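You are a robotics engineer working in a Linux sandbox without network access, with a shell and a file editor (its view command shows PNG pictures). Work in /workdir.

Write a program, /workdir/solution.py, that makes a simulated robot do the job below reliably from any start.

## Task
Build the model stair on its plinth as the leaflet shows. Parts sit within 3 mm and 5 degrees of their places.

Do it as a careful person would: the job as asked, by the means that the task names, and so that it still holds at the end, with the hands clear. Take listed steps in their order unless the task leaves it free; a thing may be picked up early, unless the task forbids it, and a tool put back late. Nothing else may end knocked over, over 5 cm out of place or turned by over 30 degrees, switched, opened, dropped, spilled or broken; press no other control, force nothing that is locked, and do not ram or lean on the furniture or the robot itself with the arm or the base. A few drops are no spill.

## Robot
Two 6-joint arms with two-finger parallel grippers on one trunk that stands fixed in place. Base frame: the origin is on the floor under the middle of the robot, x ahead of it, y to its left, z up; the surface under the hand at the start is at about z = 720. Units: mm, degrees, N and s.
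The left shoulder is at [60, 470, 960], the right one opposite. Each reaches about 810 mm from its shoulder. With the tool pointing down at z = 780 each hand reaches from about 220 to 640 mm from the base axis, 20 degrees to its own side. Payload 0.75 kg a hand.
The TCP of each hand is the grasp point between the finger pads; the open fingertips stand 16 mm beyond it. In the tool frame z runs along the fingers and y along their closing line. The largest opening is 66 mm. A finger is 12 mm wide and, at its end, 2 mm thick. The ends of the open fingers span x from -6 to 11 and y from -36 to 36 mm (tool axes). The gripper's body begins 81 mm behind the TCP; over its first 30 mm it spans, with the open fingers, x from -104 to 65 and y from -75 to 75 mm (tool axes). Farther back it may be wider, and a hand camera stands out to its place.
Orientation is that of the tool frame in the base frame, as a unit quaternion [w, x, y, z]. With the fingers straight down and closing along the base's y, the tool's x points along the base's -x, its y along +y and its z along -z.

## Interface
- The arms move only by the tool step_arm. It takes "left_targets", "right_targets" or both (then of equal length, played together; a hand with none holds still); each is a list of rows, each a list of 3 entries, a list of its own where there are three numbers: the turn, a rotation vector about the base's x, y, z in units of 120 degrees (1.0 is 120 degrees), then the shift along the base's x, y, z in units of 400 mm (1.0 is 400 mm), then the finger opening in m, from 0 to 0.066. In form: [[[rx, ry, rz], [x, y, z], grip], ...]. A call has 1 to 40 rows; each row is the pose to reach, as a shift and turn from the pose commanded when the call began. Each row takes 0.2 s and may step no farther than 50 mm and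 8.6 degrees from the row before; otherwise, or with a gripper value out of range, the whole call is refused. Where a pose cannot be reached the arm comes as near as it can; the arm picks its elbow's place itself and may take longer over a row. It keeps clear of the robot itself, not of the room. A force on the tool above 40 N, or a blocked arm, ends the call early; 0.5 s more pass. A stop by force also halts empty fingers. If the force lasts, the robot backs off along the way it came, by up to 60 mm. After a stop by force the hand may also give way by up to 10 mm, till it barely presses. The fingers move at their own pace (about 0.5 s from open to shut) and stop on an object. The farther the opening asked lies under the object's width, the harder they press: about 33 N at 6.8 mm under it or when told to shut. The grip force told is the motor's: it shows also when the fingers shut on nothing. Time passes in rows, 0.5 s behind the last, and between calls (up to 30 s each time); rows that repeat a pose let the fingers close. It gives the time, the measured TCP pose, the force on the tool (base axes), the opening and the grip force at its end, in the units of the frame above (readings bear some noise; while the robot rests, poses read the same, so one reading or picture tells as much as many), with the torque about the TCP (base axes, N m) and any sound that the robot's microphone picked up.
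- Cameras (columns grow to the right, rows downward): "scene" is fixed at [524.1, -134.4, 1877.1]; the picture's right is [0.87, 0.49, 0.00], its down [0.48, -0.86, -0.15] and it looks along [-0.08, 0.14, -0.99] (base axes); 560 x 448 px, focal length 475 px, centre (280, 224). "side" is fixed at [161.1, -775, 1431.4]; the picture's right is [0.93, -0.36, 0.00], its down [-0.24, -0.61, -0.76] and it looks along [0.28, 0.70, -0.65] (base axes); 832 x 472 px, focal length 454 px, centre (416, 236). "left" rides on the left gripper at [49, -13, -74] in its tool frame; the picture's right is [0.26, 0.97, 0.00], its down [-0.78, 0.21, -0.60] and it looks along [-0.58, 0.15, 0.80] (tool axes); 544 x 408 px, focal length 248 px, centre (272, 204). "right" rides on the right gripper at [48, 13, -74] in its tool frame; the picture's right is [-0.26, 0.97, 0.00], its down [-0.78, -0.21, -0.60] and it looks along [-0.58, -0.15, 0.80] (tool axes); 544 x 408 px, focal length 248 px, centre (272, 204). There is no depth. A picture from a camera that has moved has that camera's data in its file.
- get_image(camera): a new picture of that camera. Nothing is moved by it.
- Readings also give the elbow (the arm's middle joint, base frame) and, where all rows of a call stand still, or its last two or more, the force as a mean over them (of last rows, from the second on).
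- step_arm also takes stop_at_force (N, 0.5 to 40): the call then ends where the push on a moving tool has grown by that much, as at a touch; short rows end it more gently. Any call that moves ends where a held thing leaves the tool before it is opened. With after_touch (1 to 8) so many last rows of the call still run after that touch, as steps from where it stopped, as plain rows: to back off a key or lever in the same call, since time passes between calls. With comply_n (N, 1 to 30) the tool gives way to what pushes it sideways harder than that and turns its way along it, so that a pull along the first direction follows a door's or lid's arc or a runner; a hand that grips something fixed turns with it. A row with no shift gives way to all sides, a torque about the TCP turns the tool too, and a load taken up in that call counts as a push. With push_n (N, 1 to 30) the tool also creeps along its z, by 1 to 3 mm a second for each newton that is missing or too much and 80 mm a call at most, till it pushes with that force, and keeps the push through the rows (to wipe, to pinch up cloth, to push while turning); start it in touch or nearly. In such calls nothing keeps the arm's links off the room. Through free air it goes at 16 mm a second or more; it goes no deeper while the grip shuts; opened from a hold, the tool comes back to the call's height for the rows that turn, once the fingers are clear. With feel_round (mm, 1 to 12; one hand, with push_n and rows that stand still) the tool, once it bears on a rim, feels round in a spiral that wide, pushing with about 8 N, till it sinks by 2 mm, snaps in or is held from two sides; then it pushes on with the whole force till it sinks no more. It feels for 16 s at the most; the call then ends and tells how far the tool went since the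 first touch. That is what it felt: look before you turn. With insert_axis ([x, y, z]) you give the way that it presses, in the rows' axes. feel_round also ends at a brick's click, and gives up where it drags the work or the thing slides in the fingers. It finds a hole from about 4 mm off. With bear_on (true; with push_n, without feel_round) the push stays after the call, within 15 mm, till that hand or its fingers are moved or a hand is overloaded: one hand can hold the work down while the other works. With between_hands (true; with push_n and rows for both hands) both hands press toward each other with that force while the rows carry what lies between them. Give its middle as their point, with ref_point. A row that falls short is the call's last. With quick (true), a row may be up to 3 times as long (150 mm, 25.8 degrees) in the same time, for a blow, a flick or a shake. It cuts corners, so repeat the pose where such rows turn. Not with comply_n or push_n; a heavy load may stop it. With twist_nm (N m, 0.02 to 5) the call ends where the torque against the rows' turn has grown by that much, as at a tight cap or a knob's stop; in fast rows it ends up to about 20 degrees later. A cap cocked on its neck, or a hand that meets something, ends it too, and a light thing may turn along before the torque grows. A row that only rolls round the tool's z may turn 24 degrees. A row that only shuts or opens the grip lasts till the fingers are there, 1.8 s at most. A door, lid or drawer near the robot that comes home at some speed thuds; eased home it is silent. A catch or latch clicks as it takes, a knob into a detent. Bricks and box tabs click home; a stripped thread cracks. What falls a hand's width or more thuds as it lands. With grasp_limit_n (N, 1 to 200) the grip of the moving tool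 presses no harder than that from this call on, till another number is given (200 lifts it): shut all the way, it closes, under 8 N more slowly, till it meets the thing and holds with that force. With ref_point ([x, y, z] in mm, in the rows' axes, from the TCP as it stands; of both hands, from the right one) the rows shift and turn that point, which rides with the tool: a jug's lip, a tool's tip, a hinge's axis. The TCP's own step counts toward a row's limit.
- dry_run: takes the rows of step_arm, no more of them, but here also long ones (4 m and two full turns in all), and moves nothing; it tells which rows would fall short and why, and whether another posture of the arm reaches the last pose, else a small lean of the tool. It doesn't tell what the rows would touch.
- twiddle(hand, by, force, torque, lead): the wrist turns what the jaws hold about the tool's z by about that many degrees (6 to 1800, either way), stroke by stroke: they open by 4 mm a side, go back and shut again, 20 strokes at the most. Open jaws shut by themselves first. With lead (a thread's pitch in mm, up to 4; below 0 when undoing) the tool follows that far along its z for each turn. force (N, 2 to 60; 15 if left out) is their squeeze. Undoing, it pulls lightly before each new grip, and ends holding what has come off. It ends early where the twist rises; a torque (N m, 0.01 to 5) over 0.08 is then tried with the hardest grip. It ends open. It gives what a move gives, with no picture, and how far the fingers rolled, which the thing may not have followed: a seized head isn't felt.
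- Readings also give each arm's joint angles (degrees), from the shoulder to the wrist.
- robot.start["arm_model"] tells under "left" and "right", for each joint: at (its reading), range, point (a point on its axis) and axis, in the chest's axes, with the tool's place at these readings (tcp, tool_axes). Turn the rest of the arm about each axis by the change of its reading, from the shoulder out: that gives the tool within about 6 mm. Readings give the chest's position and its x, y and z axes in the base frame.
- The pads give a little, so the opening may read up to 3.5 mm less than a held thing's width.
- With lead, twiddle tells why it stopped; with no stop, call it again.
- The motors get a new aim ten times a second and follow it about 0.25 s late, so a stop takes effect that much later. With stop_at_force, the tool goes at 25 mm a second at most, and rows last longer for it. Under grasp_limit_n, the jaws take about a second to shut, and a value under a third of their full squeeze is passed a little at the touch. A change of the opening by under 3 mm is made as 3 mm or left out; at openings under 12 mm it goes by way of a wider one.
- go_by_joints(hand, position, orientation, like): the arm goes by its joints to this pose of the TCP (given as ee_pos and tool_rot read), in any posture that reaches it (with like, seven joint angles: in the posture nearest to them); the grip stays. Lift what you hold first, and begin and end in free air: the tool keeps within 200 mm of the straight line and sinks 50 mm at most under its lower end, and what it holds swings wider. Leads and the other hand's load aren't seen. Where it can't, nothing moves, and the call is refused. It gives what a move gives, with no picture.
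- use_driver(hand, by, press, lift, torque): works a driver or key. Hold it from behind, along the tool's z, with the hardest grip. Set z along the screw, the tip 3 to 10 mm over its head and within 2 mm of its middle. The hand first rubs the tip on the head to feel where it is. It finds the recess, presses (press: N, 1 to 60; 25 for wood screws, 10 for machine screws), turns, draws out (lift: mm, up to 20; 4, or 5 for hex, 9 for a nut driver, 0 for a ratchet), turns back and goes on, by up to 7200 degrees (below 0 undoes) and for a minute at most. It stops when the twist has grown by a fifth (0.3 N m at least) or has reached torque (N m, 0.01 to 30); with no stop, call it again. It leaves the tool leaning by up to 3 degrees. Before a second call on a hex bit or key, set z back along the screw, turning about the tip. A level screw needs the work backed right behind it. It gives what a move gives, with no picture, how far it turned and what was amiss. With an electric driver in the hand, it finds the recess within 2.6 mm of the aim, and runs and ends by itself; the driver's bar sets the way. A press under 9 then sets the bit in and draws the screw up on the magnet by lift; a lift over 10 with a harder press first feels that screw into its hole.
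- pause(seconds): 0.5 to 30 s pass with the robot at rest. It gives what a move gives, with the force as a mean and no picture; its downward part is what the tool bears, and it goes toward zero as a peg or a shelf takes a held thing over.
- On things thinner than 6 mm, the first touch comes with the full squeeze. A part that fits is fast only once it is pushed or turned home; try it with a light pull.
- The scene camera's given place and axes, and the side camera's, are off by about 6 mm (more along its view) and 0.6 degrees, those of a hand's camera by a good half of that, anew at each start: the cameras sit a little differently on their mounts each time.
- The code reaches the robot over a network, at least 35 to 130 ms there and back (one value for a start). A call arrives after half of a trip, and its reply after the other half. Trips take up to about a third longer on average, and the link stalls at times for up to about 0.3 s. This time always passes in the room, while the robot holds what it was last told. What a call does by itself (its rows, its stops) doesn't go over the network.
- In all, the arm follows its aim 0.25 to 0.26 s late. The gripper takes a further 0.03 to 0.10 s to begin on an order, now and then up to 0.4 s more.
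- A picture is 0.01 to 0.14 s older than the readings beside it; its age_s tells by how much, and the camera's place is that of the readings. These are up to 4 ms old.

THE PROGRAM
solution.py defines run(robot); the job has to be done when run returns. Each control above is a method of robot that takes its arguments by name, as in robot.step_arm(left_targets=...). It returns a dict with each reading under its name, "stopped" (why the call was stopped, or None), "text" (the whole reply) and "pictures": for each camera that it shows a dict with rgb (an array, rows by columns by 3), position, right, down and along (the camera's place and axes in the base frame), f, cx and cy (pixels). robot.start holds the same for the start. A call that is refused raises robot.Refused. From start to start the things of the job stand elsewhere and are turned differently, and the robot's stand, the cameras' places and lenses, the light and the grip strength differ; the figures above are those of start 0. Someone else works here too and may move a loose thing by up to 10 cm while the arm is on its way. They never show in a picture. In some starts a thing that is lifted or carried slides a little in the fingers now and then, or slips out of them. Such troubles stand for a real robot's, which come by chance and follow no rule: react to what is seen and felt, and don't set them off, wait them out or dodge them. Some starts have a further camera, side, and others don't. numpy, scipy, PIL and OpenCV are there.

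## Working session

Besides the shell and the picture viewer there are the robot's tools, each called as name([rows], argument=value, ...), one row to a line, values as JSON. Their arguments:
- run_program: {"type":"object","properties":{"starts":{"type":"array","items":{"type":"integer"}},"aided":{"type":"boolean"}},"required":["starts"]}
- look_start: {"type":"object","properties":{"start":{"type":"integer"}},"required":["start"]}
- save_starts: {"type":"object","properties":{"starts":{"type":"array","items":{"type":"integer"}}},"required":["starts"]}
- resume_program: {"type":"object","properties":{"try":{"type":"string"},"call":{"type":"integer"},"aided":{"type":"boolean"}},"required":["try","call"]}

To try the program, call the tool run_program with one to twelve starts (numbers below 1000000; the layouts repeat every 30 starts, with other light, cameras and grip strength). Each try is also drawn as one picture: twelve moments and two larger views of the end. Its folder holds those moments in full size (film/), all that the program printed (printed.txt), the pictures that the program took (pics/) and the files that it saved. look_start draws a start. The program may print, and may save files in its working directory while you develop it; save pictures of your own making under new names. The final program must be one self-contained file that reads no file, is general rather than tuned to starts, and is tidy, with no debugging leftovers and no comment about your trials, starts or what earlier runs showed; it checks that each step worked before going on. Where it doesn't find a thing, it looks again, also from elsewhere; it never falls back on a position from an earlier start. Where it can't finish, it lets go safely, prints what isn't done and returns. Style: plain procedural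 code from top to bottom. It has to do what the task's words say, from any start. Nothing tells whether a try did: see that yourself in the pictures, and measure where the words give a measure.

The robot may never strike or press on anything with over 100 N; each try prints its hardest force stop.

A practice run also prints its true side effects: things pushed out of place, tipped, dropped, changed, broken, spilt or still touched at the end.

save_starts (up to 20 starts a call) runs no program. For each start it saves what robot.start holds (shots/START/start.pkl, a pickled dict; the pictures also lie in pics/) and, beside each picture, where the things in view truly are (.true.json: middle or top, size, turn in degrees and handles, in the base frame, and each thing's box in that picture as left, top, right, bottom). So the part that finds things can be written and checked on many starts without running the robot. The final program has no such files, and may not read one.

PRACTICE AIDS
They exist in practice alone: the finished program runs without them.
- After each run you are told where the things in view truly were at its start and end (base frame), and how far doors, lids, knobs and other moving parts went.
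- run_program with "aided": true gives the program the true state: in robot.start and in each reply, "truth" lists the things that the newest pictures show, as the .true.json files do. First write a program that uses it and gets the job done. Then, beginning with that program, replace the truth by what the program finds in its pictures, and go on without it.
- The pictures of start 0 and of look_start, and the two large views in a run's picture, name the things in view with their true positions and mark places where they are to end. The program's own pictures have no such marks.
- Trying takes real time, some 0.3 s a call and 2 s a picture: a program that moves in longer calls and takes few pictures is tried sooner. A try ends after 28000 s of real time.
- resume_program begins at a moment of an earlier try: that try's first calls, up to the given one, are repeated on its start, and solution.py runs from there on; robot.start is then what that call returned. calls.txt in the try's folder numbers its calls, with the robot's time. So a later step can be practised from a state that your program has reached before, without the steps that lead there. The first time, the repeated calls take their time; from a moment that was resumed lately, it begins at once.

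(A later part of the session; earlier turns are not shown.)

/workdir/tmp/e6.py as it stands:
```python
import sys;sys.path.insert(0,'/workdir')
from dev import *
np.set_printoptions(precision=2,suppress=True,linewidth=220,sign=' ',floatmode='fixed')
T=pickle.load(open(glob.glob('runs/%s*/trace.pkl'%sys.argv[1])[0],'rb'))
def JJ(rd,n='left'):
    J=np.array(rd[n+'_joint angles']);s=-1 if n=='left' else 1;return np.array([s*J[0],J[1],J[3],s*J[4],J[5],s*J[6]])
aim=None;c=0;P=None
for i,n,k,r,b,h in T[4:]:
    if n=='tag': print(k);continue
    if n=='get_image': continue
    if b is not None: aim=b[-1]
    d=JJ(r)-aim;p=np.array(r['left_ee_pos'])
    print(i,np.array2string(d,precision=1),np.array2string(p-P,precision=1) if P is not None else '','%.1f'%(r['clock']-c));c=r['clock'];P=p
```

```bash
cd /workdir; OMP_NUM_THREADS=1 python3 tmp/e6.py 029 | sed 's/ 0.0/   ./g; s/-0.0/   ./g' | cut -c1-56 | pr -2 -t -w 120
```

```text
5 [-0.3	 0.6  0.4  0.4	0.3 -0.6]  17.6			    68 [ 0.1  1.2  0.6 -0.7 -0.1  0.6] [-0.6 -0.5 -2.5] 0.8
6 [-0.3	 1.4 -0.1    .	0.9 -0.1] [ 0.1 -0.2  1.0] 0.8	    69 [ 0.1  1.1  0.6 -0.7 -0.1  0.6] [-0.1	.    .] 0.8
twist							    70 [ 0.1  1.1  0.6 -0.7 -0.2  0.6] [   . -0.1 -0.1] 0.8
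7 [-0.3	 1.4 -0.1  0.1	0.5 -0.4] [ 0.9	 0.2  1.0] 0.8	    pitch+dither
8 [-0.3	 1.4 -0.1  0.1	0.5 -0.4] [-0.1 -0.1 -0.1] 0.9	    71 [ 0.1  1.1  1.1	0.1 -0.3 -0.3] [-1.6  0.7 -2.2] 1.4
9 [-0.3	 1.4	.  0.1	0.5 -0.4] [ 0.1 -0.1 -0.2] 0.8	    72 [   .  1.1  1.1 -0.1 -0.2    .] [-0.5 -0.5 -0.5] 1.5
10 [-0.3  1.4	 .  0.1	 0.5 -0.4] [-0.1    . -0.1] 0.8	    73 [   .  1.1  0.8 -0.4  0.1  0.4] [   . -0.1  1.7] 1.4
11 [-0.3  1.4	 .    .	 0.5 -0.5] [   .    .	 .] 0.8	    74 [   .  1.1  0.7 -0.4    .  0.3] [ 0.8  0.3  1.2] 1.4
12 [-0.3  1.4	 .    .	 0.5 -0.6] [-0.1    . -0.1] 0.8	    75 [   .  1.1  0.7 -0.6  0.1  0.4] [-0.4 -0.1 -0.6] 1.4
13 [-0.2  1.4  0.1 -0.2	 0.3 -0.1] [   .  0.3 -0.7] 0.8	    76 [   .  1.1  1.0 -0.4    .  0.3] [-0.8 -0.2 -1.3] 1.4
14 [-0.1  1.4  0.1 -0.2	 0.2 -0.1] [-0.1  0.7  0.1] 0.8	    77 [   .  1.1  1.0 -0.4 -0.1  0.3] [ 0.3	.  0.2] 1.4
15 [-0.1  1.4  0.1 -0.2	 0.2 -0.1] [-0.1  0.1 -0.1] 0.9	    78 [   .  1.0  1.1 -0.4 -0.2  0.3] [-0.4 -0.4 -0.5] 1.5
16 [-0.1  1.4  0.1 -0.2	 0.1 -0.2] [   .    . -0.1] 0.8	    79 [   .  1.0  1.1 -0.4 -0.3  0.3] [ 0.1  0.1  0.2] 1.4
17 [-0.1  1.4  0.2 -0.2	 0.1 -0.3] [-0.1    .	 .] 0.8	    80 [ 0.1  1.0  1.0 -0.6 -0.3  0.5] [ 0.2 -0.2  0.2] 1.4
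18 [-0.1  1.3  0.2 -0.2	 0.1 -0.3] [   .    . -0.1] 0.8	    81 [ 0.1  1.0  1.4	0.1 -0.5 -0.3] [-1.2  1.1 -1.2] 1.4
19 [-0.1  1.3  0.2 -0.2	 0.1 -0.4] [-0.1    .	 .] 0.8	    82 [ 0.1  1.0  1.1 -0.3    .  0.4] [-0.9 -0.4  0.3] 1.5
20 [-0.1  1.3  0.5  0.1 -0.3 -0.4] [-0.1 -0.1 -1.2] 0.9	    83 [ 0.1  1.0  1.1 -0.2 -0.2 -0.2] [ 0.7	.  0.6] 1.4
21 [-0.1  1.3  0.5  0.1	   . -0.4] [-0.4 -0.2 -0.4] 0.8	    84 [ 0.1  1.0  1.2	  . -0.4 -0.4] [ 0.2  0.1  0.2] 1.4
22 [-0.1  1.3  0.4    .	   . -0.4] [   .  0.2  1.0] 0.8	    85 [   .  1.0  1.1 -0.3  0.1 -0.1] [-1.6 -0.4 -0.8] 1.4
23 [-0.1  1.3  0.3 -0.1	   . -0.4] [ 0.1  0.1  0.2] 0.8	    86 [   .  0.9  1.2 -0.3 -0.1    .] [ 0.2 -0.1 -0.3] 1.4
24 [-0.1  1.3  0.3 -0.3 -0.1  0.1] [ 0.4 -0.4 -0.2] 1.0	    waist
25 [-0.1  1.3  0.3 -0.3	   .  0.1] [-0.1    .  0.1] 0.8	    87 [   .  0.9  1.2 -0.3 -0.1    .] [   .	.  0.2] 0.8
26 [-0.1  1.3  0.3 -0.3	   .	.] [   .    .	 .] 0.8	    88 [ 0.1  0.9  1.2 -0.3 -0.1  0.1] [ 0.1  0.1  0.1] 0.8
27 [-0.1  1.3  0.3 -0.3	   . -0.1] [   .  0.1  0.1] 0.8	    89 [   .  0.9  1.2 -0.3 -0.1  0.1] [   .	.    .] 0.9
28 [-0.1  1.3  0.3 -0.3	   . -0.1] [   .    .  0.1] 0.8	    90 [   .  0.9  1.3 -0.2 -0.4 -0.1] [ 0.4  0.1 -0.5] 0.8
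29 [-0.1  1.3  0.3 -0.3	   . -0.2] [   .  0.1	 .] 0.8	    91 [   .  0.9  1.3 -0.2 -0.4 -0.1] [-0.1	.    .] 0.8
30 [   .  1.3  0.3 -0.3	   . -0.2] [-0.1    .  0.1] 0.8	    92 [   .  0.9  1.4 -0.2 -0.4 -0.1] [-0.1  0.1    .] 0.8
31 [   .  1.3  0.3 -0.3	   . -0.2] [   .    .  0.1] 0.8	    93 [   .  0.9  1.4 -0.2 -0.4 -0.1] [   .	.  0.1] 0.8
32 [   .  1.3  0.4 -0.2 -0.3 -0.2] [ 0.6  0.1	 .] 1.0	    94 [-0.1  0.9  1.4 -0.2 -0.4 -0.1] [   .	.  0.1] 0.8
twist+dither						    95 [-0.1  0.9  1.4 -0.2 -0.4 -0.1] [   .  0.1  0.1] 0.9
33 [   .  1.3  0.4 -0.4	 0.1  0.3] [-1.3    . -1.1] 1.4	    96 [   .  0.9  1.3 -0.2 -0.4    .] [-0.4  0.7  0.2] 0.8
34 [   .  1.3  0.4 -0.5	 0.2  0.3] [-0.3    .	 .] 1.4	    97 [   .  0.9  1.3 -0.2 -0.4    .] [   .  0.1  0.1] 0.8
35 [   .  1.3  0.4 -0.5	 0.1  0.4] [ 0.4    .  0.4] 1.4	    98 [ 0.1  0.9  1.3 -0.3 -0.4    .] [-0.9  1.2  0.2] 0.8
36 [   .  1.3  0.4 -0.5	 0.2  0.4] [-0.3  0.1 -0.3] 1.4	    99 [   .  0.9  1.3 -0.3 -0.4    .] [   .	.    .] 0.8
37 [   .  1.3  0.4 -0.7	 0.2  0.4] [   . -0.1	 .] 1.4	    100 [   .  0.9  1.3 -0.3 -0.4    .] [-0.1	 .  0.1] 0.9
38 [   .  1.3  0.2 -0.8	 0.1  0.6] [ 0.3 -0.3  0.9] 1.4	    101 [   .  0.9  1.3 -0.3 -0.4    .] [   .  0.1    .] 0.8
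39 [   .  1.2  0.3 -0.2	 0.2  0.1] [-0.4  1.4  0.9] 1.5	    102 [ 0.1  0.9  1.3 -0.4 -0.4  0.3] [-0.4  0.5 -0.4] 0.8
40 [   .  1.2  0.3    .	 0.4 -0.1] [-0.5  0.2 -0.1] 1.4	    103 [ 0.1  0.9  1.3 -0.4 -0.4  0.3] [-0.1  0.2  0.1] 0.8
41 [   .  1.2  0.3 -0.4	 0.2  0.5] [ 0.7 -1.0 -0.6] 1.4	    104 [   .  0.9  1.3 -0.4 -0.4  0.3] [   .	 .  0.1] 0.8
42 [   .  1.2  0.1 -0.5	 0.3  0.4] [ 0.1  0.3  1.0] 1.4	    105 [   .  0.9  1.3 -0.4 -0.4  0.3] [   .	 .  0.1] 0.8
43 [   .  1.2  0.1 -0.5	 0.4  0.4] [-0.3    . -0.1] 1.5	    106 [   .  0.9  1.3 -0.5 -0.4  0.4] [ 0.3  0.1  0.5] 0.9
44 [   .  1.2  0.1 -0.4	 0.3  0.2] [ 0.4  0.1  0.2] 1.4	    107 [   .  0.9  1.2 -0.5 -0.4  0.4] [ 0.1  0.1  0.2] 0.8
45 [   .  1.2  0.2 -0.4	 0.1  0.2] [ 0.2 -0.1 -0.1] 1.4	    108 [   .  0.9  1.2 -0.5 -0.4  0.4] [   .	 .  0.2] 0.8
46 [   .  1.2  0.3 -0.4	 0.2  0.2] [-0.4 -0.1 -0.7] 1.4	    rx
47 [   .  1.2 -0.1 -0.6	 0.6  0.4] [   .    .  1.9] 1.4	    109 [ 0.1  0.8  1.1 -0.2 -0.1  0.3] [-1.0  1.2  1.1] 0.8
48 [   .  1.2  0.1 -0.7	 0.2  0.7] [ 0.3 -0.3 -1.4] 1.5	    110 [ 0.1  0.9  1.1 -0.2 -0.2  0.1] [ 0.3  0.3  0.4] 0.9
pitch							    111 [ 0.1  0.9  1.1 -0.3 -0.2  0.2] [ 0.1	 .    .] 0.8
49 [   .  1.2  0.2 -0.7	 0.2  0.7] [-0.1    . -0.2] 0.8	    112 [ 0.1  0.9  1.2 -0.4 -0.3  0.3] [   .	 .    .] 0.8
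50 [   .  1.2  0.2 -0.7	 0.1  0.7] [   . -0.1 -0.1] 0.8	    113 [ 0.1  0.9  1.2 -0.5 -0.3  0.4] [   .  0.1  0.1] 0.8
51 [   .  1.2  0.6 -0.6 -0.1  0.5] [-0.3 -0.4 -2.3] 0.8	    114 [ 0.2  0.8  1.3 -0.7 -0.4  0.7] [-0.5  0.6  0.2] 0.9
52 [   .  1.2  0.6 -0.6 -0.2  0.5] [ 0.1    .	 .] 0.8	    115 [ 0.2  0.8  1.3 -0.7 -0.4  0.4] [   .  0.2  0.2] 0.9
53 [   .  1.2  0.6 -0.6 -0.4  0.4] [ 0.2    .  0.2] 0.9	    116 [ 0.2  0.8  1.3 -0.8 -0.4  0.5] [-0.4  0.1    .] 0.8
54 [   .  1.2  0.7 -0.6 -0.1  0.3] [-1.4  0.2 -0.6] 0.8	    117 [ 0.2  0.8  1.3 -0.9 -0.4  0.6] [   .	 .  0.2] 0.8
55 [   .  1.2  0.7 -0.6	   .  0.3] [-0.1  0.1	 .] 0.8	    118 [ 0.2  0.8  1.2 -0.3 -0.1    .] [-1.2  2.0  2.3] 0.8
56 [   .  1.2  0.6 -0.6 -0.1  0.3] [   .  0.1  0.2] 0.8	    119 [ 0.2  0.8  1.1 -0.4	.  0.1] [ 0.2  0.1  0.7] 0.8
57 [   .  1.2  0.6 -0.5 -0.1  0.3] [   .    .	 .] 0.8	    120 [ 0.2  0.8  1.2 -0.5 -0.1  0.3] [ 0.1	 .  0.2] 0.8
58 [   .  1.2  0.6 -0.4 -0.2	.] [-0.2  0.3  0.2] 0.9	    121 [ 0.2  0.8  1.1 -0.6 -0.1  0.4] [ 0.1  0.1  0.2] 0.9
59 [   .  1.2  0.7 -0.4 -0.2	.] [   .    .	 .] 0.8	    122 [ 0.2  0.8  1.0 -0.7 -0.2  0.8] [ 0.6  0.3  1.7] 0.8
60 [   .  1.2  0.7 -0.4 -0.3	.] [-0.1    . -0.1] 0.8	    123 [ 0.2  0.8  0.9 -0.5 -0.2  0.1] [-0.1  0.7  0.7] 0.8
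61 [   .  1.2  0.7 -0.4 -0.3	.] [   . -0.1	 .] 0.8	    124 [ 0.2  0.8  1.0 -0.5 -0.3  0.2] [   .	 .  0.1] 0.8
62 [   .  1.2  0.7 -0.3 -0.4 -0.1] [   .  0.2 -0.1] 0.8	    rx+dither
63 [   .  1.1  0.3 -0.7	 0.3  0.7] [-1.2 -0.1  1.5] 0.8	    125 [ 0.2  0.8  0.6 -0.2  0.1  0.3] [   .  1.3  2.9] 1.4
64 [   .  1.1  0.3 -0.7	 0.3  0.7] [ 0.1  0.1  0.2] 0.8	    126 [ 0.2  0.9  0.8 -0.2 -0.2  0.1] [ 0.3  0.1  0.1] 1.5
65 [ 0.1  1.1  0.2 -0.7	 0.3  0.7] [   .    .  0.1] 0.9	    127 [ 0.2  0.8  0.8 -0.3 -0.1  0.3] [-0.4	 . -0.3] 1.4
66 [ 0.1  1.1  0.2 -0.7	 0.2  0.7] [ 0.1    .	 .] 0.8	    128 [ 0.2  0.8  1.0 -0.4 -0.4  0.3] [ 0.5 -0.1 -0.1] 1.4
67 [ 0.1  1.1  0.2 -0.7	 0.2  0.7] [   .  0.1	 .] 0.9	    129 [ 0.2  0.8  1.0 -0.6 -0.2  0.5] [-0.8	 . -0.5] 1.4
130 [ 0.2  0.8	1.1 -0.6 -0.4  0.6] [ 0.2  0.1	0.2] 1.4    136 [ 0.3  0.8  0.9 -0.4 -0.1  0.3] [   .	 . -0.1] 1.4
131 [ 0.2  0.8	1.1 -0.9 -0.3  0.9] [-0.1 -0.2 -0.3] 1.4    137 [ 0.3  0.8  0.9 -0.6	.  0.5] [-0.1 -0.2 -0.1] 1.4
132 [ 0.2  0.8	1.2 -0.4 -0.3  0.5] [-0.6  1.4	1.2] 1.4    138 [ 0.3  0.8  1.0 -0.8 -0.1  0.7] [-0.1 -0.2 -0.2] 1.4
133 [ 0.3  0.8	1.2 -0.7 -0.4  0.7] [-0.3  0.5 -0.2] 1.5    139 [ 0.3  0.8  0.8 -0.3	.  0.3] [-0.1  1.2  2.7] 1.5
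134 [ 0.4  0.8	1.1 -0.9 -0.4  0.9] [-0.3  0.5	0.5] 1.4    140 [ 0.3  0.8  0.4 -0.7  0.3  0.8] [ 0.5  0.2  2.4] 1.4
135 [ 0.3  0.8	0.9 -0.2 -0.1  0.2] [-0.4  1.4	2.9] 1.4
```

```bash
cd /workdir; grep -E "^\[(17[4-9]|18[0-9]|19[0-9]|20[0-4]) " runs/025_start3/log.txt | grep "#" | sed -E 's/ +/ /g' | cut -c1-170; cat sh.py
```

```text
[174 399|204] #98 left None n 446 q 0.82 x [-0.2 0.13 0.02 -0.04 0.08 -0.07] sd [0.1 0.12 0.17 0.09 0.11 0.07]
[174 399|204] #99 left riser 1 n 64 q 0.78 x [-0.03 0.15 0.35 0.12 -0.31 0.25] sd [0.65 0.17 0.89 0.51 1.33 0.43]
[176 402|205] #100 left None n 466 q 0.81 x [-0.11 -0.02 -0.15 -0.02 0.06 -0.06] sd [0.09 0.1 0.14 0.07 0.1 0.06]
[176 402|205] #101 left riser 1 n 65 q 0.82 x [-0.14 0.04 0.2 0.04 -0.21 0.08] sd [0.62 0.16 0.85 0.41 1.28 0.37]
[179 406|207] #102 left None n 476 q 0.81 x [ 0. 0.02 0.03 -0.03 0.02 -0.01] sd [0.09 0.09 0.12 0.06 0.09 0.06]
[179 406|207] #103 left riser 1 n 65 q 0.83 x [-0.12 0.07 0.22 0.01 -0.13 0.1 ] sd [0.66 0.17 0.92 0.41 1.4 0.38]
[181 408|209] #104 left None n 476 q 0.81 x [ 0.35 -0.2 0.14 -0.08 -0.03 -0.01] sd [0.08 0.09 0.11 0.06 0.09 0.06]
[181 408|209] #105 left riser 1 n 67 q 0.77 x [ 0.03 0.24 0.4 0.12 -0.28 0.32] sd [0.69 0.18 0.95 0.42 1.49 0.38]
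[185 414|213] #106 left None n 469 q 0.8 x [ 0.61 -0.3 0.38 -0.12 0. 0.02] sd [0.09 0.09 0.11 0.06 0.09 0.06]
[185 414|213] #107 left riser 1 n 65 q 0.79 x [ 0.03 0.01 0.58 0.05 -0.46 0.02] sd [0.72 0.19 1. 0.41 1.57 0.38]
[189 420|216] #108 left None n 478 q 0.8 x [-0.49 0.51 -0.11 0.06 0.08 -0.01] sd [0.09 0.09 0.12 0.06 0.09 0.06]
[189 420|216] #109 left riser 1 n 66 q 0.81 x [-0.08 0.11 0.4 0.03 -0.37 0.13] sd [0.73 0.19 1.04 0.42 1.64 0.39]
[193 425|220] #110 left None n 483 q 0.66 x [-0.41 0.01 0.15 0.06 -0.06 -0.02] sd [0.1 0.09 0.12 0.06 0.1 0.06]
[193 425|220] #111 left riser 1 n 67 q 0.52 x [-0.04 -0.14 0.56 -0.12 -0.18 0.01] sd [0.83 0.19 1.12 0.41 1.72 0.4 ]
[195 428|222] #112 left None n 468 q 0.63 x [ 0.03 -0.13 -0.12 0.02 -0.01 0. ] sd [0.1 0.1 0.12 0.06 0.1 0.06]
[195 428|222] #113 left riser 1 n 65 q 0.46 x [ 0.08 0.08 0.54 0.03 -0.26 0.19] sd [0.92 0.21 1.16 0.42 1.82 0.42]
[199 433|226] #114 left None n 474 q 0.81 x [-0.06 -0.25 0.02 0.05 -0.01 0. ] sd [0.08 0.08 0.11 0.06 0.09 0.06]
[199 433|226] #115 left riser 1 n 69 q 0.57 x [ 0.1 -0.04 0.52 -0.03 -0.17 0. ] sd [0.96 0.2 1.22 0.41 1.87 0.42]
[203 439|229] #116 left None n 468 q 0.81 x [-0.1 -0.08 0.01 0.05 -0.02 -0. ] sd [0.08 0.09 0.11 0.06 0.09 0.06]
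[203 439|229] #117 left riser 1 n 67 q 0.56 x [ 0.11 -0.04 0.44 -0.02 -0.24 -0.02] sd [1.01 0.21 1.25 0.41 1.95 0.43]
# usage: sh.py run [-r raw] [-z zoom on edges] [-c cols] n n n
from dev import *
a=sys.argv[1:];run=a.pop(0);raw='-r' in a;zoom='-z' in a;cols=3
if '-c' in a: i=a.index('-c');cols=int(a[i+1]);del a[i:i+2]
ims=[];W=1620//cols;H=W*3//4
for n in [int(x) for x in a if x[0]!='-']:
    d=load_shot(run,n);v=d['view'];x0,y0,w=0,0,v['extent'][0]
    if zoom:
        px=project(v,carry(d['M'],d['edges']['points']))[0];c=(px.min(0)+px.max(0))/2;w=min(540,max(120,np.ptp(px[:,0])*1.25,np.ptp(px[:,1])*1.6))
        x0,y0=np.clip(c-[w/2,w*3/8],0,v['extent']-[w,w*.75])
    s=W/w;im=overlay(v,[] if raw else [d['edges']],s,(x0,y0,x0+w,y0+w*.75),d['M']);im=cv2.resize(im,(W,H))
    cv2.putText(im,'%d %s %s %.2f'%(n,d['who'],d['name'],d['q']),(4,14),0,.5,(255,255,0),1);ims.append(im)
mont(ims,cols,'/workdir/tmp/a.png')
```

```bash
cd /workdir; ls; wc -l src/*.py; cat src/a_geom.py src/b_arm.py
```

```text
__pycache__
ba.py
build.py
dev.py
devhook.py
geo.py
lg.sh
mont.py
old
olddev.py
pics
plot.py
runs
sh.py
shots
shw.py
solution.py
src
start0
tmp
x.txt
xlib.py
  218 src/a_geom.py
  216 src/b_arm.py
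  168 src/c_kit.py
  200 src/d_see.py
  283 src/e_plan.py
  271 src/f_look.py
  356 src/g_job.py
 1712 total
"""Builds the model stair with two arms, guided by the hand cameras. Lengths are in mm, angles in degrees."""
import os; os.environ["OMP_NUM_THREADS"] = os.environ["OPENBLAS_NUM_THREADS"] = "1"  #D
import cv2
import numpy as np
from scipy.linalg import block_diag
from scipy.sparse.csgraph import dijkstra
from scipy.spatial import ConvexHull
from scipy.spatial.distance import cdist
from scipy.spatial.transform import Rotation

# ---------------------------------------------------------------- rigid frames

EX, EY, EZ = np.eye(3)
CHANCE = np.random.default_rng(0)
CROSS = np.cross(np.eye(3), np.eye(3)[:, None]).reshape(3, 9)


def turn(vector):
    K = (np.radians(vector) @ CROSS).reshape(np.shape(vector) + (3,))
    angle = np.radians(size(vector))[..., None, None] + 1e-12
    return np.eye(3) + np.sin(angle) / angle * K + 2 * (np.sin(angle / 2) / angle) ** 2 * (K @ K)


def turn_of(R):
    R = R[..., :3, :3]
    return np.degrees(Rotation.from_matrix(R.reshape(-1, 3, 3)).as_rotvec()).reshape(R.shape[:-1])


def frame(p=(0, 0, 0), R=np.eye(3)):
    p = np.asarray(p, float)
    T = np.zeros(np.broadcast_shapes(p.shape[:-1], R.shape[:-2]) + (4, 4))
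    T[..., :3, :3], T[..., :3, 3], T[..., 3, 3] = R, p, 1
    return T


def spin(axis, angle):
    return frame(R=turn(np.multiply.outer(angle, axis)))


def inverse(T):
    R = np.swapaxes(T[..., :3, :3], -1, -2)
    return frame(-(R @ T[..., :3, 3:])[..., 0], R)


def carry(T, points):
    points = np.asarray(points, float)
    if points.ndim == 1:
        return T[..., :3, :3] @ points + T[..., :3, 3]
    return points @ np.swapaxes(T[..., :3, :3], -1, -2) + T[..., None, :3, 3]


def motion(x, pivot=np.zeros(3)):
    """The rigid motion that turns by x[3:] about pivot and shifts by x[:3]."""
    R = turn(x[..., 3:])
    return frame(pivot + x[..., :3] - R @ pivot, R)


def gap(A, B, pivot=None):
    """The shift and turn, about pivot (B's origin if left out), that take frame B to frame A."""
    pivot = B[:3, 3] if pivot is None else pivot
    M = A @ inverse(B)
    return np.concatenate([carry(M, pivot) - pivot, turn_of(M)], -1)


def unit(v):
    return v / (np.linalg.norm(v, axis=-1, keepdims=True) + 1e-12)


def size(v):
    return np.linalg.norm(v, axis=-1)


def variances(*deviations):
    return np.diag(np.square(np.array(deviations, float)))


# ---------------------------------------------------------------- solid shapes and their edges

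BENCH, WHITE, OAK, WALNUT, BOARD, HOLE, BLACK, PAPER = range(8)


def hull(corners, stuff):
    """A convex piece from its corners: its bounding planes and its edges."""
    corners = np.array(corners, float)
    planes = ConvexHull(corners).equations
    planes = planes[np.unique(np.round(planes, 4) + 0.0, axis=0, return_index=True)[1]]
    on = np.abs(corners @ planes[:, :3].T + planes[:, 3]) < 0.02
    edges = [(corners[i], corners[j]) for i in range(len(corners)) for j in range(i) if (on[i] & on[j]).sum() > 1]
    return dict(planes=planes, edges=edges, stuff=stuff, corners=corners)


def corners_of(x0, x1, y0, y1, z0, z1):
    return [(x, y, z) for x in (x0, x1) for y in (y0, y1) for z in {z0, z1}]


def blocks(boxes, stuff, cuts=()):
    """Convex pieces that fill boxes (x0, x1, y0, y1, z0, z1) less the boxes in cuts."""
    boxes = [np.reshape(b, (3, 2)).astype(float) for b in boxes]
    for cut in cuts:
        cut, kept = np.reshape(cut, (3, 2)), []
        for b in boxes:
            if (np.minimum(b[:, 1], cut[:, 1]) - np.maximum(b[:, 0], cut[:, 0]) < 1e-6).any():
                kept.append(b)
                continue
            for axis in (2, 1, 0):
                for side, sign in ((0, 1), (1, -1)):
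                    if sign * (cut[axis, side] - b[axis, side]) > 1e-6:
                        kept.append(b.copy())
                        kept[-1][axis, 1 - side] = b[axis, side] = cut[axis, side]
        boxes = kept
    return [hull(corners_of(*b.ravel()), stuff) for b in boxes]


def thinned(points, spacing):
    """The indices of one point from each occupied cell of a grid."""
    return np.sort(np.unique(np.round(points / spacing + 0.13), axis=0, return_index=True)[1])


def shape(pieces, lathes=(), holes=(), step=2.5):
    """A thing's shape. Lathes are (x, y, [(z, radius), ...], stuff), holes (x, y, z, radius), both upright."""
    edges = [edge for piece in pieces for edge in piece['edges']]
    pieces, rounds = list(pieces), []
    ring = [(np.cos(a), np.sin(a)) for a in np.arange(8) * np.pi / 4]
    for x, y, profile, stuff in lathes:
        for (z0, r0), (z1, r1) in zip(profile, profile[1:]):
            if z1 > z0:
                pieces.append(hull([(x + 0.96 * r * c, y + 0.96 * r * s, z) for z, r in ((z0, r0), (z1, r1))
                                    for c, s in ring], stuff))
                n = max(1, round(np.hypot(z1 - z0, r1 - r0) / step))
                rounds += [(x, y, z0 + (z1 - z0) * t, r0 + (r1 - r0) * t, (r1 - r0) / (z1 - z0), stuff)
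                           for t in (np.arange(n) + 0.5) / n]
    count = max(len(p['planes']) for p in pieces)
    planes = np.array([np.vstack([p['planes']] + [p['planes'][:1]] * (count - len(p['planes']))) for p in pieces])
    lows, highs = (np.array([end(p['corners'], 0) for p in pieces]) for end in (np.min, np.max))
    form = dict(planes=planes, stuff=np.array([p['stuff'] for p in pieces]), lows=lows, highs=highs, low=lows.min(0),
                high=highs.max(0), rounds=np.reshape(rounds, (-1, 6)), corners=np.vstack([p['corners'] for p in pieces]),
                step=step)
    points, tangents = [np.zeros((0, 3))], [np.zeros((0, 3))]
    for a, b in edges:
        n = max(1, round(size(b - a) / step))
        points.append(a + np.outer((np.arange(n) + 0.5) / n, b - a))
        tangents.append(np.tile(unit(b - a), (n, 1)))
    points, tangents = np.vstack(points), np.vstack(tangents)
    u = unit(np.cross(tangents, [0.31, 0.57, 0.76]))
    v = np.cross(tangents, u)
    filled = sum((depth_in(form, points + 0.1 * (u * np.cos(a) + v * np.sin(a))) > 0).astype(int)
                 for a in np.arange(16) * np.pi / 8 + 0.1)
    keep = np.flatnonzero((filled > 0) & (filled < 16) & (filled != 8))
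    keep = keep[thinned(points[keep], step / 2)]
    rims = np.reshape([(x + r * np.cos(a), y + r * np.sin(a), z, -np.sin(a), np.cos(a), 0)
                       for x, y, z, r in holes for a in np.arange(12) * np.pi / 6], (-1, 6))
    form.update(points=np.vstack([points[keep], rims[:, :3]]), tangents=np.vstack([tangents[keep], rims[:, 3:]]),
                rim=np.arange(len(keep) + len(rims)) >= len(keep))
    return form


def heights_over(form, points):
    """How far each point (in the shape's frame) lies outside the farthest plane of each piece."""
    planes = form['planes']
    return ((points @ planes[..., :3].reshape(-1, 3).T).reshape(len(points), *planes.shape[:2]) + planes[..., 3]).max(2)


def depth_in(form, points):
    return -heights_over(form, points).min(1)


def skin_of(form, spacing):
    """Points that stand for a shape when it is moved among others."""
    axes = [np.linspace(a, b, int((b - a) / (2 * spacing)) + 2) for a, b in zip(form['low'], form['high'])]
    inner = np.stack(np.meshgrid(*axes), -1).reshape(-1, 3)
    points = np.vstack([form['corners'], form['points'], form['rounds'][:, :3], inner[depth_in(form, inner) > -0.1]])
    return points[thinned(points, spacing)]


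def room(balls, radii, bodies, enough=30.0):
    """For each set of balls (set by ball by 3) its least distance from the bodies, up to enough."""
    points, radii = balls.reshape(-1, 3), np.broadcast_to(radii, balls.shape[:-1]).ravel()
    least, near_each = np.full(len(points), float(enough)), radii + enough
    low, high = (points - near_each[:, None]).min(0), (points + near_each[:, None]).max(0)
    for form, T in bodies:
        middle, half = carry(T, (form['low'] + form['high']) / 2), np.abs(T[:3, :3]) @ (form['high'] - form['low']) / 2
        if (middle - half > high).any() or (middle + half < low).any():
            continue
        near = np.flatnonzero(np.abs(points[:, 1] - middle[1]) < half[1] + near_each)
        for axis in (0, 2):
            near = near[np.abs(points[near, axis] - middle[axis]) < half[axis] + near_each[near]]
        local = (points[near] - T[:3, 3]) @ T[:3, :3]
        rough = size(np.maximum(np.maximum(form['low'] - local, local - form['high']), 0)) - radii[near]
        keep = rough < np.maximum(least.reshape(len(balls), -1).min(1)[near // balls.shape[1]], 0)
        near, local = near[keep], local[keep]
        if len(near):
            boxed = size(np.maximum(np.maximum(form['lows'] - local[:, None], local[:, None] - form['highs']), 0))
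            apart = np.maximum(heights_over(form, local), np.where(boxed > 0, boxed, -99)).min(1)
            least[near] = np.minimum(least[near], apart - radii[near])
    return least.reshape(len(balls), -1).min(1)


def cast(bodies, origin, rays):
    """Where rays from origin first meet a body: the multiple of each ray, the stuff and the face's normal."""
    reach, stuff, normal = np.full(len(rays), 1e6), np.full(len(rays), BENCH), np.tile(EZ, (len(rays), 1))
    for form, T in bodies:
        o, d = (origin - T[:3, 3]) @ T[:3, :3], rays @ T[:3, :3] + 1e-9
        a, b = (form['low'] - o) / d, (form['high'] - o) / d
        near = np.flatnonzero(np.maximum(np.minimum(a, b).max(1), 0) < np.minimum(np.maximum(a, b).min(1), reach))
        if not len(near):
            continue
        planes = form['planes']
        slope = (d[near] @ planes[..., :3].reshape(-1, 3).T).reshape(len(near), *planes.shape[:2])
        t = -(planes[..., :3] @ o + planes[..., 3]) / slope
        entries = np.where(slope < 0, t, -1e9)
        enter = entries.max(2)
        enter[(enter > np.where(slope > 0, t, 1e9).min(2)) | (enter < 0)] = 1e7
        piece, rows = enter.argmin(1), np.arange(len(near))
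        first = enter[rows, piece] < reach[near]
        rows, piece, near = rows[first], piece[first], near[first]
        reach[near], stuff[near] = enter[rows, piece], form['stuff'][piece]
        normal[near] = planes[piece, entries[rows, piece].argmax(1), :3] @ T[:3, :3].T
    return reach, stuff, normal
# ---------------------------------------------------------------- the arms
# Joint angles are waist, shoulder, elbow and three of the wrist, each counted about +z or +y of its link.

SHOULDERS = dict(left=(60, 470, 960), right=(60, -470, 960))
LOWEST, HIGHEST = np.array([-150, -70, 24, -166, 10, -166]), np.array([150, 66, 170, 166, 112, 166])
PLAY, SOFTNESS = np.array([0.12, 0.2, 0.14, 0.09, 0.11, 0.08]), np.array([0, 1, 0.8, 4.4, 1.7, 0])
LEVERS = np.array([11, 11, 9, 3.5, 4.5, 2.5])
ARM_DOUBT = variances(1.2, 1, 1, 3, 3, 3, 14, 14, 10, 0.5, 0.5, 0.7, 1, 1, 1, 0.4, 0.4, 0.4, 0.5, 0.5, 0.5, 0.12, 0.12, 0.12)
WIDEST = 66


def links_of(q):
    """The frames of upper arm, forearm and tool, seen from the shoulder."""
    waist, shoulder, elbow, roll, pitch, twist = np.moveaxis(q, -1, 0)
    upper = spin(EZ, waist) @ spin(EY, shoulder)
    fore = upper @ frame((60, 0, 300)) @ spin(EY, elbow)
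    return upper, fore, fore @ frame(300 * EZ) @ spin(EZ, roll) @ spin(EY, pitch) @ spin(EZ, twist) @ frame(199.7 * EZ)


def joints_of(T):
    """The joint angles for tool frames seen from the shoulder; what is out of reach gives a straight elbow."""
    x, y, z = np.moveaxis(carry(T, -199.7 * EZ), -1, 0)
    upper, crook = np.hypot(60, 300), np.arctan2(60, 300)
    bend = np.arccos(np.clip((x * x + y * y + z * z - upper ** 2 - 300 ** 2) / (600 * upper), -1, 1))
    lean = np.arctan2(np.hypot(x, y), z) - np.arctan2(300 * np.sin(bend), upper + 300 * np.cos(bend))
    waist = np.arctan2(y, x)
    R = (spin(EY, -np.degrees(lean + bend)) @ spin(EZ, -np.degrees(waist)) @ T)[..., :3, :3]
    return np.degrees(np.stack([waist, lean - crook, bend + crook, np.arctan2(R[..., 1, 2], R[..., 0, 2]),
                                np.arccos(np.clip(R[..., 2, 2], -1, 1)), np.arctan2(R[..., 2, 1], -R[..., 2, 0])], -1))


def leeway(q):
    return np.minimum(q - LOWEST, HIGHEST - q).min(-1)


def tool_at(arm, q, errors=None):
    """Where the tool truly is at joint readings q.

    The errors are six joint offsets and the shifts and turns of the shoulder, of the tool, and of the tool just here."""
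    e = arm['errors'] if errors is None else errors
    return arm['base'] @ motion(e[..., 6:12]) @ links_of(q + e[..., :6])[2] @ motion(e[..., 12:18] + e[..., 18:])


def joints_for(arm, T):
    e = arm['errors']
    return joints_of(inverse(arm['base'] @ motion(e[6:12])) @ T @ inverse(motion(e[12:18] + e[18:]))) - e[:6]


def tool(arm):
    return tool_at(arm, arm['q'])


def finger_shape(side, whole):
    tip, heel = corners_of(-1.6, 8.5, 0, 1.9, 16, 16), corners_of(-19.5, 18.1, 5.1, 24.1, -33.3, -33.3)
    knuckle = corners_of(-26, 30.5, 6, 27, -52, -42) + corners_of(-21, 22, 8.5, 28, -57, -57)
    pieces = [tip + heel, heel + knuckle, corners_of(-20.6, 20.3, 8.5, 27.5, -81, -57)]
    return shape([hull(np.multiply(p, (1, side, 1)), BLACK) for p in pieces[:3 if whole else 1]], step=3 if whole else 1.5)


def palm_shape(side):
    return shape(blocks([(-23, 26, -75, 75, -112, -81), (-36, 36, -60, 60, -114, -107), (-40, 25, -28, 28, -215, -112),
                         (45, 66, 13 * side - 12, 13 * side + 12, -92, -70), (-112, -62, -23, 23, -137, -93),
                         (-70, -36, -15, 15, -150, -115)], BLACK), step=8)


FINGERS = {side: finger_shape(side, True) for side in (1, -1)}
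BLADES = {side: finger_shape(side, False) for side in (1, -1)}
PALMS = dict(left=palm_shape(-1), right=palm_shape(1))
UPPER_ARM = shape(blocks([(-30, 30, -36, 36, -30, 330), (30, 90, -36, 36, 265, 335)], BLACK), step=20)
FOREARM = shape(blocks([(-32, 32, -36, 36, -30, 325)], BLACK), step=20)
FINGER_SKIN = skin_of(FINGERS[1], 6)
PALM_SKINS = {name: skin_of(form, 14) for name, form in PALMS.items()}
UPPER_SKIN, FORE_SKIN = skin_of(UPPER_ARM, 35), skin_of(FOREARM, 30)


def finger_points(opening):
    """Points on both fingers in the tool frame, for one opening or for each of several."""
    one = FINGER_SKIN + np.multiply.outer(opening, EY / 2)[..., None, :]
    return np.concatenate([one, one * (1, -1, 1)], -2)


def hand_bodies(name, T, opening):
    return [(FINGERS[side], T @ frame(side * opening / 2 * EY)) for side in (1, -1)] + [(PALMS[name], T)]


def limbs_at(arm, q):
    upper, fore, _ = links_of(q + arm['errors'][:6])
    base = arm['base'] @ motion(arm['errors'][6:12])
    return base @ upper, base @ fore


def arm_bodies(arm):
    upper, fore = limbs_at(arm, arm['q'])
    return hand_bodies(arm['name'], tool(arm), arm['width']) + [(UPPER_ARM, upper), (FOREARM, fore)]


def read_tool(reading, name):
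    w, x, y, z = reading[name + '_tool_rot']
    return frame(np.subtract(reading[name + '_ee_pos'], SHOULDERS[name]), Rotation.from_quat([x, y, z, w]).as_matrix())


def camera_of(picture):
    axes = np.array([picture['right'], picture['down'], picture['along']]).T
    return frame(picture['position'], Rotation.from_matrix(axes).as_matrix())


def new_arm(start, name, errors, span):
    """All that is known of an arm; its errors are that span of the world's."""
    T = read_tool(start, name)
    mount = inverse(frame(SHOULDERS[name]) @ T) @ camera_of(start['pictures'][name])
    q = joints_of(T)
    return dict(name=name, base=frame(SHOULDERS[name]), q=q, aim=q, width=start[name + '_width'], opening=WIDEST,
                held=None, read_mount=mount, mount=mount, errors=errors[span], span=span,
                sag=np.zeros(6), play=np.zeros(6), heading=np.zeros(6))


def take_readings(world, reply):
    """Notes where the arms are and what they have lost; the error that a tool has just where it stands fades as it moves on."""
    for name, arm in world['arms'].items():
        q, local = joints_of(read_tool(reply, name)), slice(arm['span'].stop - 6, arm['span'].stop)
        kept = np.exp(-size((q - arm['q']) * LEVERS) / 150)
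        world['errors'][local] *= kept
        world['doubt'][local] *= kept
        world['doubt'][:, local] *= kept
        world['doubt'][local, local] += (1 - kept ** 2) * ARM_DOUBT[18:, 18:]
        arm.update(q=q, width=reply[name + '_width'])
        part = arm['held']
        if part and arm['opening'] == 0 and arm['width'] < 0.4 * part['width']:
            log('LOST', part['name'], arm['width'], (tool(arm) @ part['T'])[:3, 3])  #D
            part.update(T=None, last=(tool(arm) @ part['T'])[:3, 3], holder=None, rests=part['kind']['rests'])
            arm['held'] = None
    return reply


def set_aim(world, arm, reading):
    """Commands the pose at which the arm stands, so that its aim is known from here on."""
    name = arm['name']
    arm['aim'] = arm['q']
    take_readings(world, world['robot'].go_by_joints(hand=name, position=reading[name + '_ee_pos'],
                                                     orientation=reading[name + '_tool_rot'],
                                                     like=reading[name + '_joint angles']))
    log('aim set', name, arm['aim'], arm['q'] - arm['aim'])  #D


def aim_for(arm, q, heading):
    """The aim that brings the joints to rest at q: it leads each by its sag and, the way it heads, by its friction."""
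    upper, fore, T = links_of(q)
    elbow, wrist, hand = fore[:3, 3], carry(fore, 300 * EZ), carry(T, -100 * EZ)
    moments = [0 * EZ, 7 * elbow + 10 * wrist + 11 * hand, 10 * wrist + 11 * hand - 21 * elbow] + [11 * (hand - wrist)] * 3
    axes = [EZ, upper[:3, 1], fore[:3, 1], fore[:3, 2], (fore @ spin(EZ, q[3]))[:3, 1], T[:3, 2]]
    sag = SOFTNESS * (np.cross(moments, EZ) * axes).sum(1) / 1e4
    return q + sag + arm['sag'] + heading * (PLAY + 0.55 * np.abs(sag) + arm['play'])


def steps_between(a, b, pace):
    """Joint angles that lead from a to b in rows of a length that goes with pace."""
    way = links_of(np.linspace(a, b, 25))[2]
    shift, twist = size(np.diff(way[:, :3, 3], axis=0)), size(turn_of(way[1:] @ inverse(way[:-1])))
    count = int(24 * max(shift.max() / 46, twist.max() / 8, np.abs(b - a).max() / 24 / 12) / pace) + 1
    return list(np.linspace(a, b, count + 1)[1:])


def send(world, arm, aims):
    """Leads an arm's aim through joint angles; tells whether it got there with all that it held."""
    rows, held = [row for a, b in zip([arm['aim']] + aims, aims) for row in steps_between(a, b, 1)], arm['held']
    while rows:
        batch, rows = np.array(rows[:40]), rows[40:]
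        steps = gap(links_of(batch)[2], links_of(arm['aim'])[2])
        targets = [[list(step[3:] / 120), list(step[:3] / 400), arm['opening'] / 1000] for step in steps]
        DEV['batch'] = batch  #D
        reply = take_readings(world, world['robot'].step_arm(**{arm['name'] + '_targets': targets}))
        arm['aim'] = batch[-1]
        if reply['stopped']:
            log('STOPPED', arm['name'], reply['stopped'], reply[arm['name'] + '_ft_force'], arm['width'])  #D
            set_aim(world, arm, reply)
        if reply['stopped'] or arm['held'] is not held:
            return False
    return True


def drive(world, arm, path, pace):
    """Takes the joints through path, and at its end lets go of the lead that their friction needs."""
    aims, heading = [], np.zeros(6)
    for a, b in zip([arm['q']] + list(path), path):
        turned = np.where(np.abs(b - a) * LEVERS > 0.25, np.sign(b - a), heading)
        aims += [aim_for(arm, q, turned) for q in [a] * (turned != heading).any().item() + steps_between(a, b, pace)]
        heading = turned
    arm['heading'] = heading
    return send(world, arm, aims + [aims[-1]] * 2 + [aim_for(arm, path[-1], 0)])


def learn(arm, goal):
    """Corrects the arm's leads by how far its last move missed the joint angles goal."""
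    miss = np.clip(goal - arm['q'], -0.5, 0.5) * (0.6, 0.6, 0.45, 0.4, 0.4, 0.4) * np.abs(arm['heading'])
    arm['sag'] = 0.97 * arm['sag'] + 0.75 * miss
    arm['play'] = 0.97 * arm['play'] + 0.25 * miss * arm['heading']


def glide(world, arm, T, pace=0.3, bearing=False):
    """Moves the tool in a straight line to T; with bearing, something may hold it up short of that."""
    begin = tool(arm)
    step = gap(T, begin)
    count = int(max(size(step[:3]) / 20, size(step[3:]) / 4)) + 1
    path = joints_for(arm, motion(np.outer(np.arange(1, count + 1) / count, step), begin[:3, 3]) @ begin)
    if leeway(path).min() < -6 or np.abs(np.diff(np.vstack([arm['q'], path]), axis=0)).max() > 40:
        return False
    if not drive(world, arm, path, pace):
        return False
    learn(arm, joints_for(arm, frame(bearing * (tool(arm) - T)[2, 3] * EZ) @ T))
    return True


def set_fingers(world, arm, opening):
    if opening != arm['opening']:
        arm['opening'] = opening
        send(world, arm, [arm['aim']] * 3)
```

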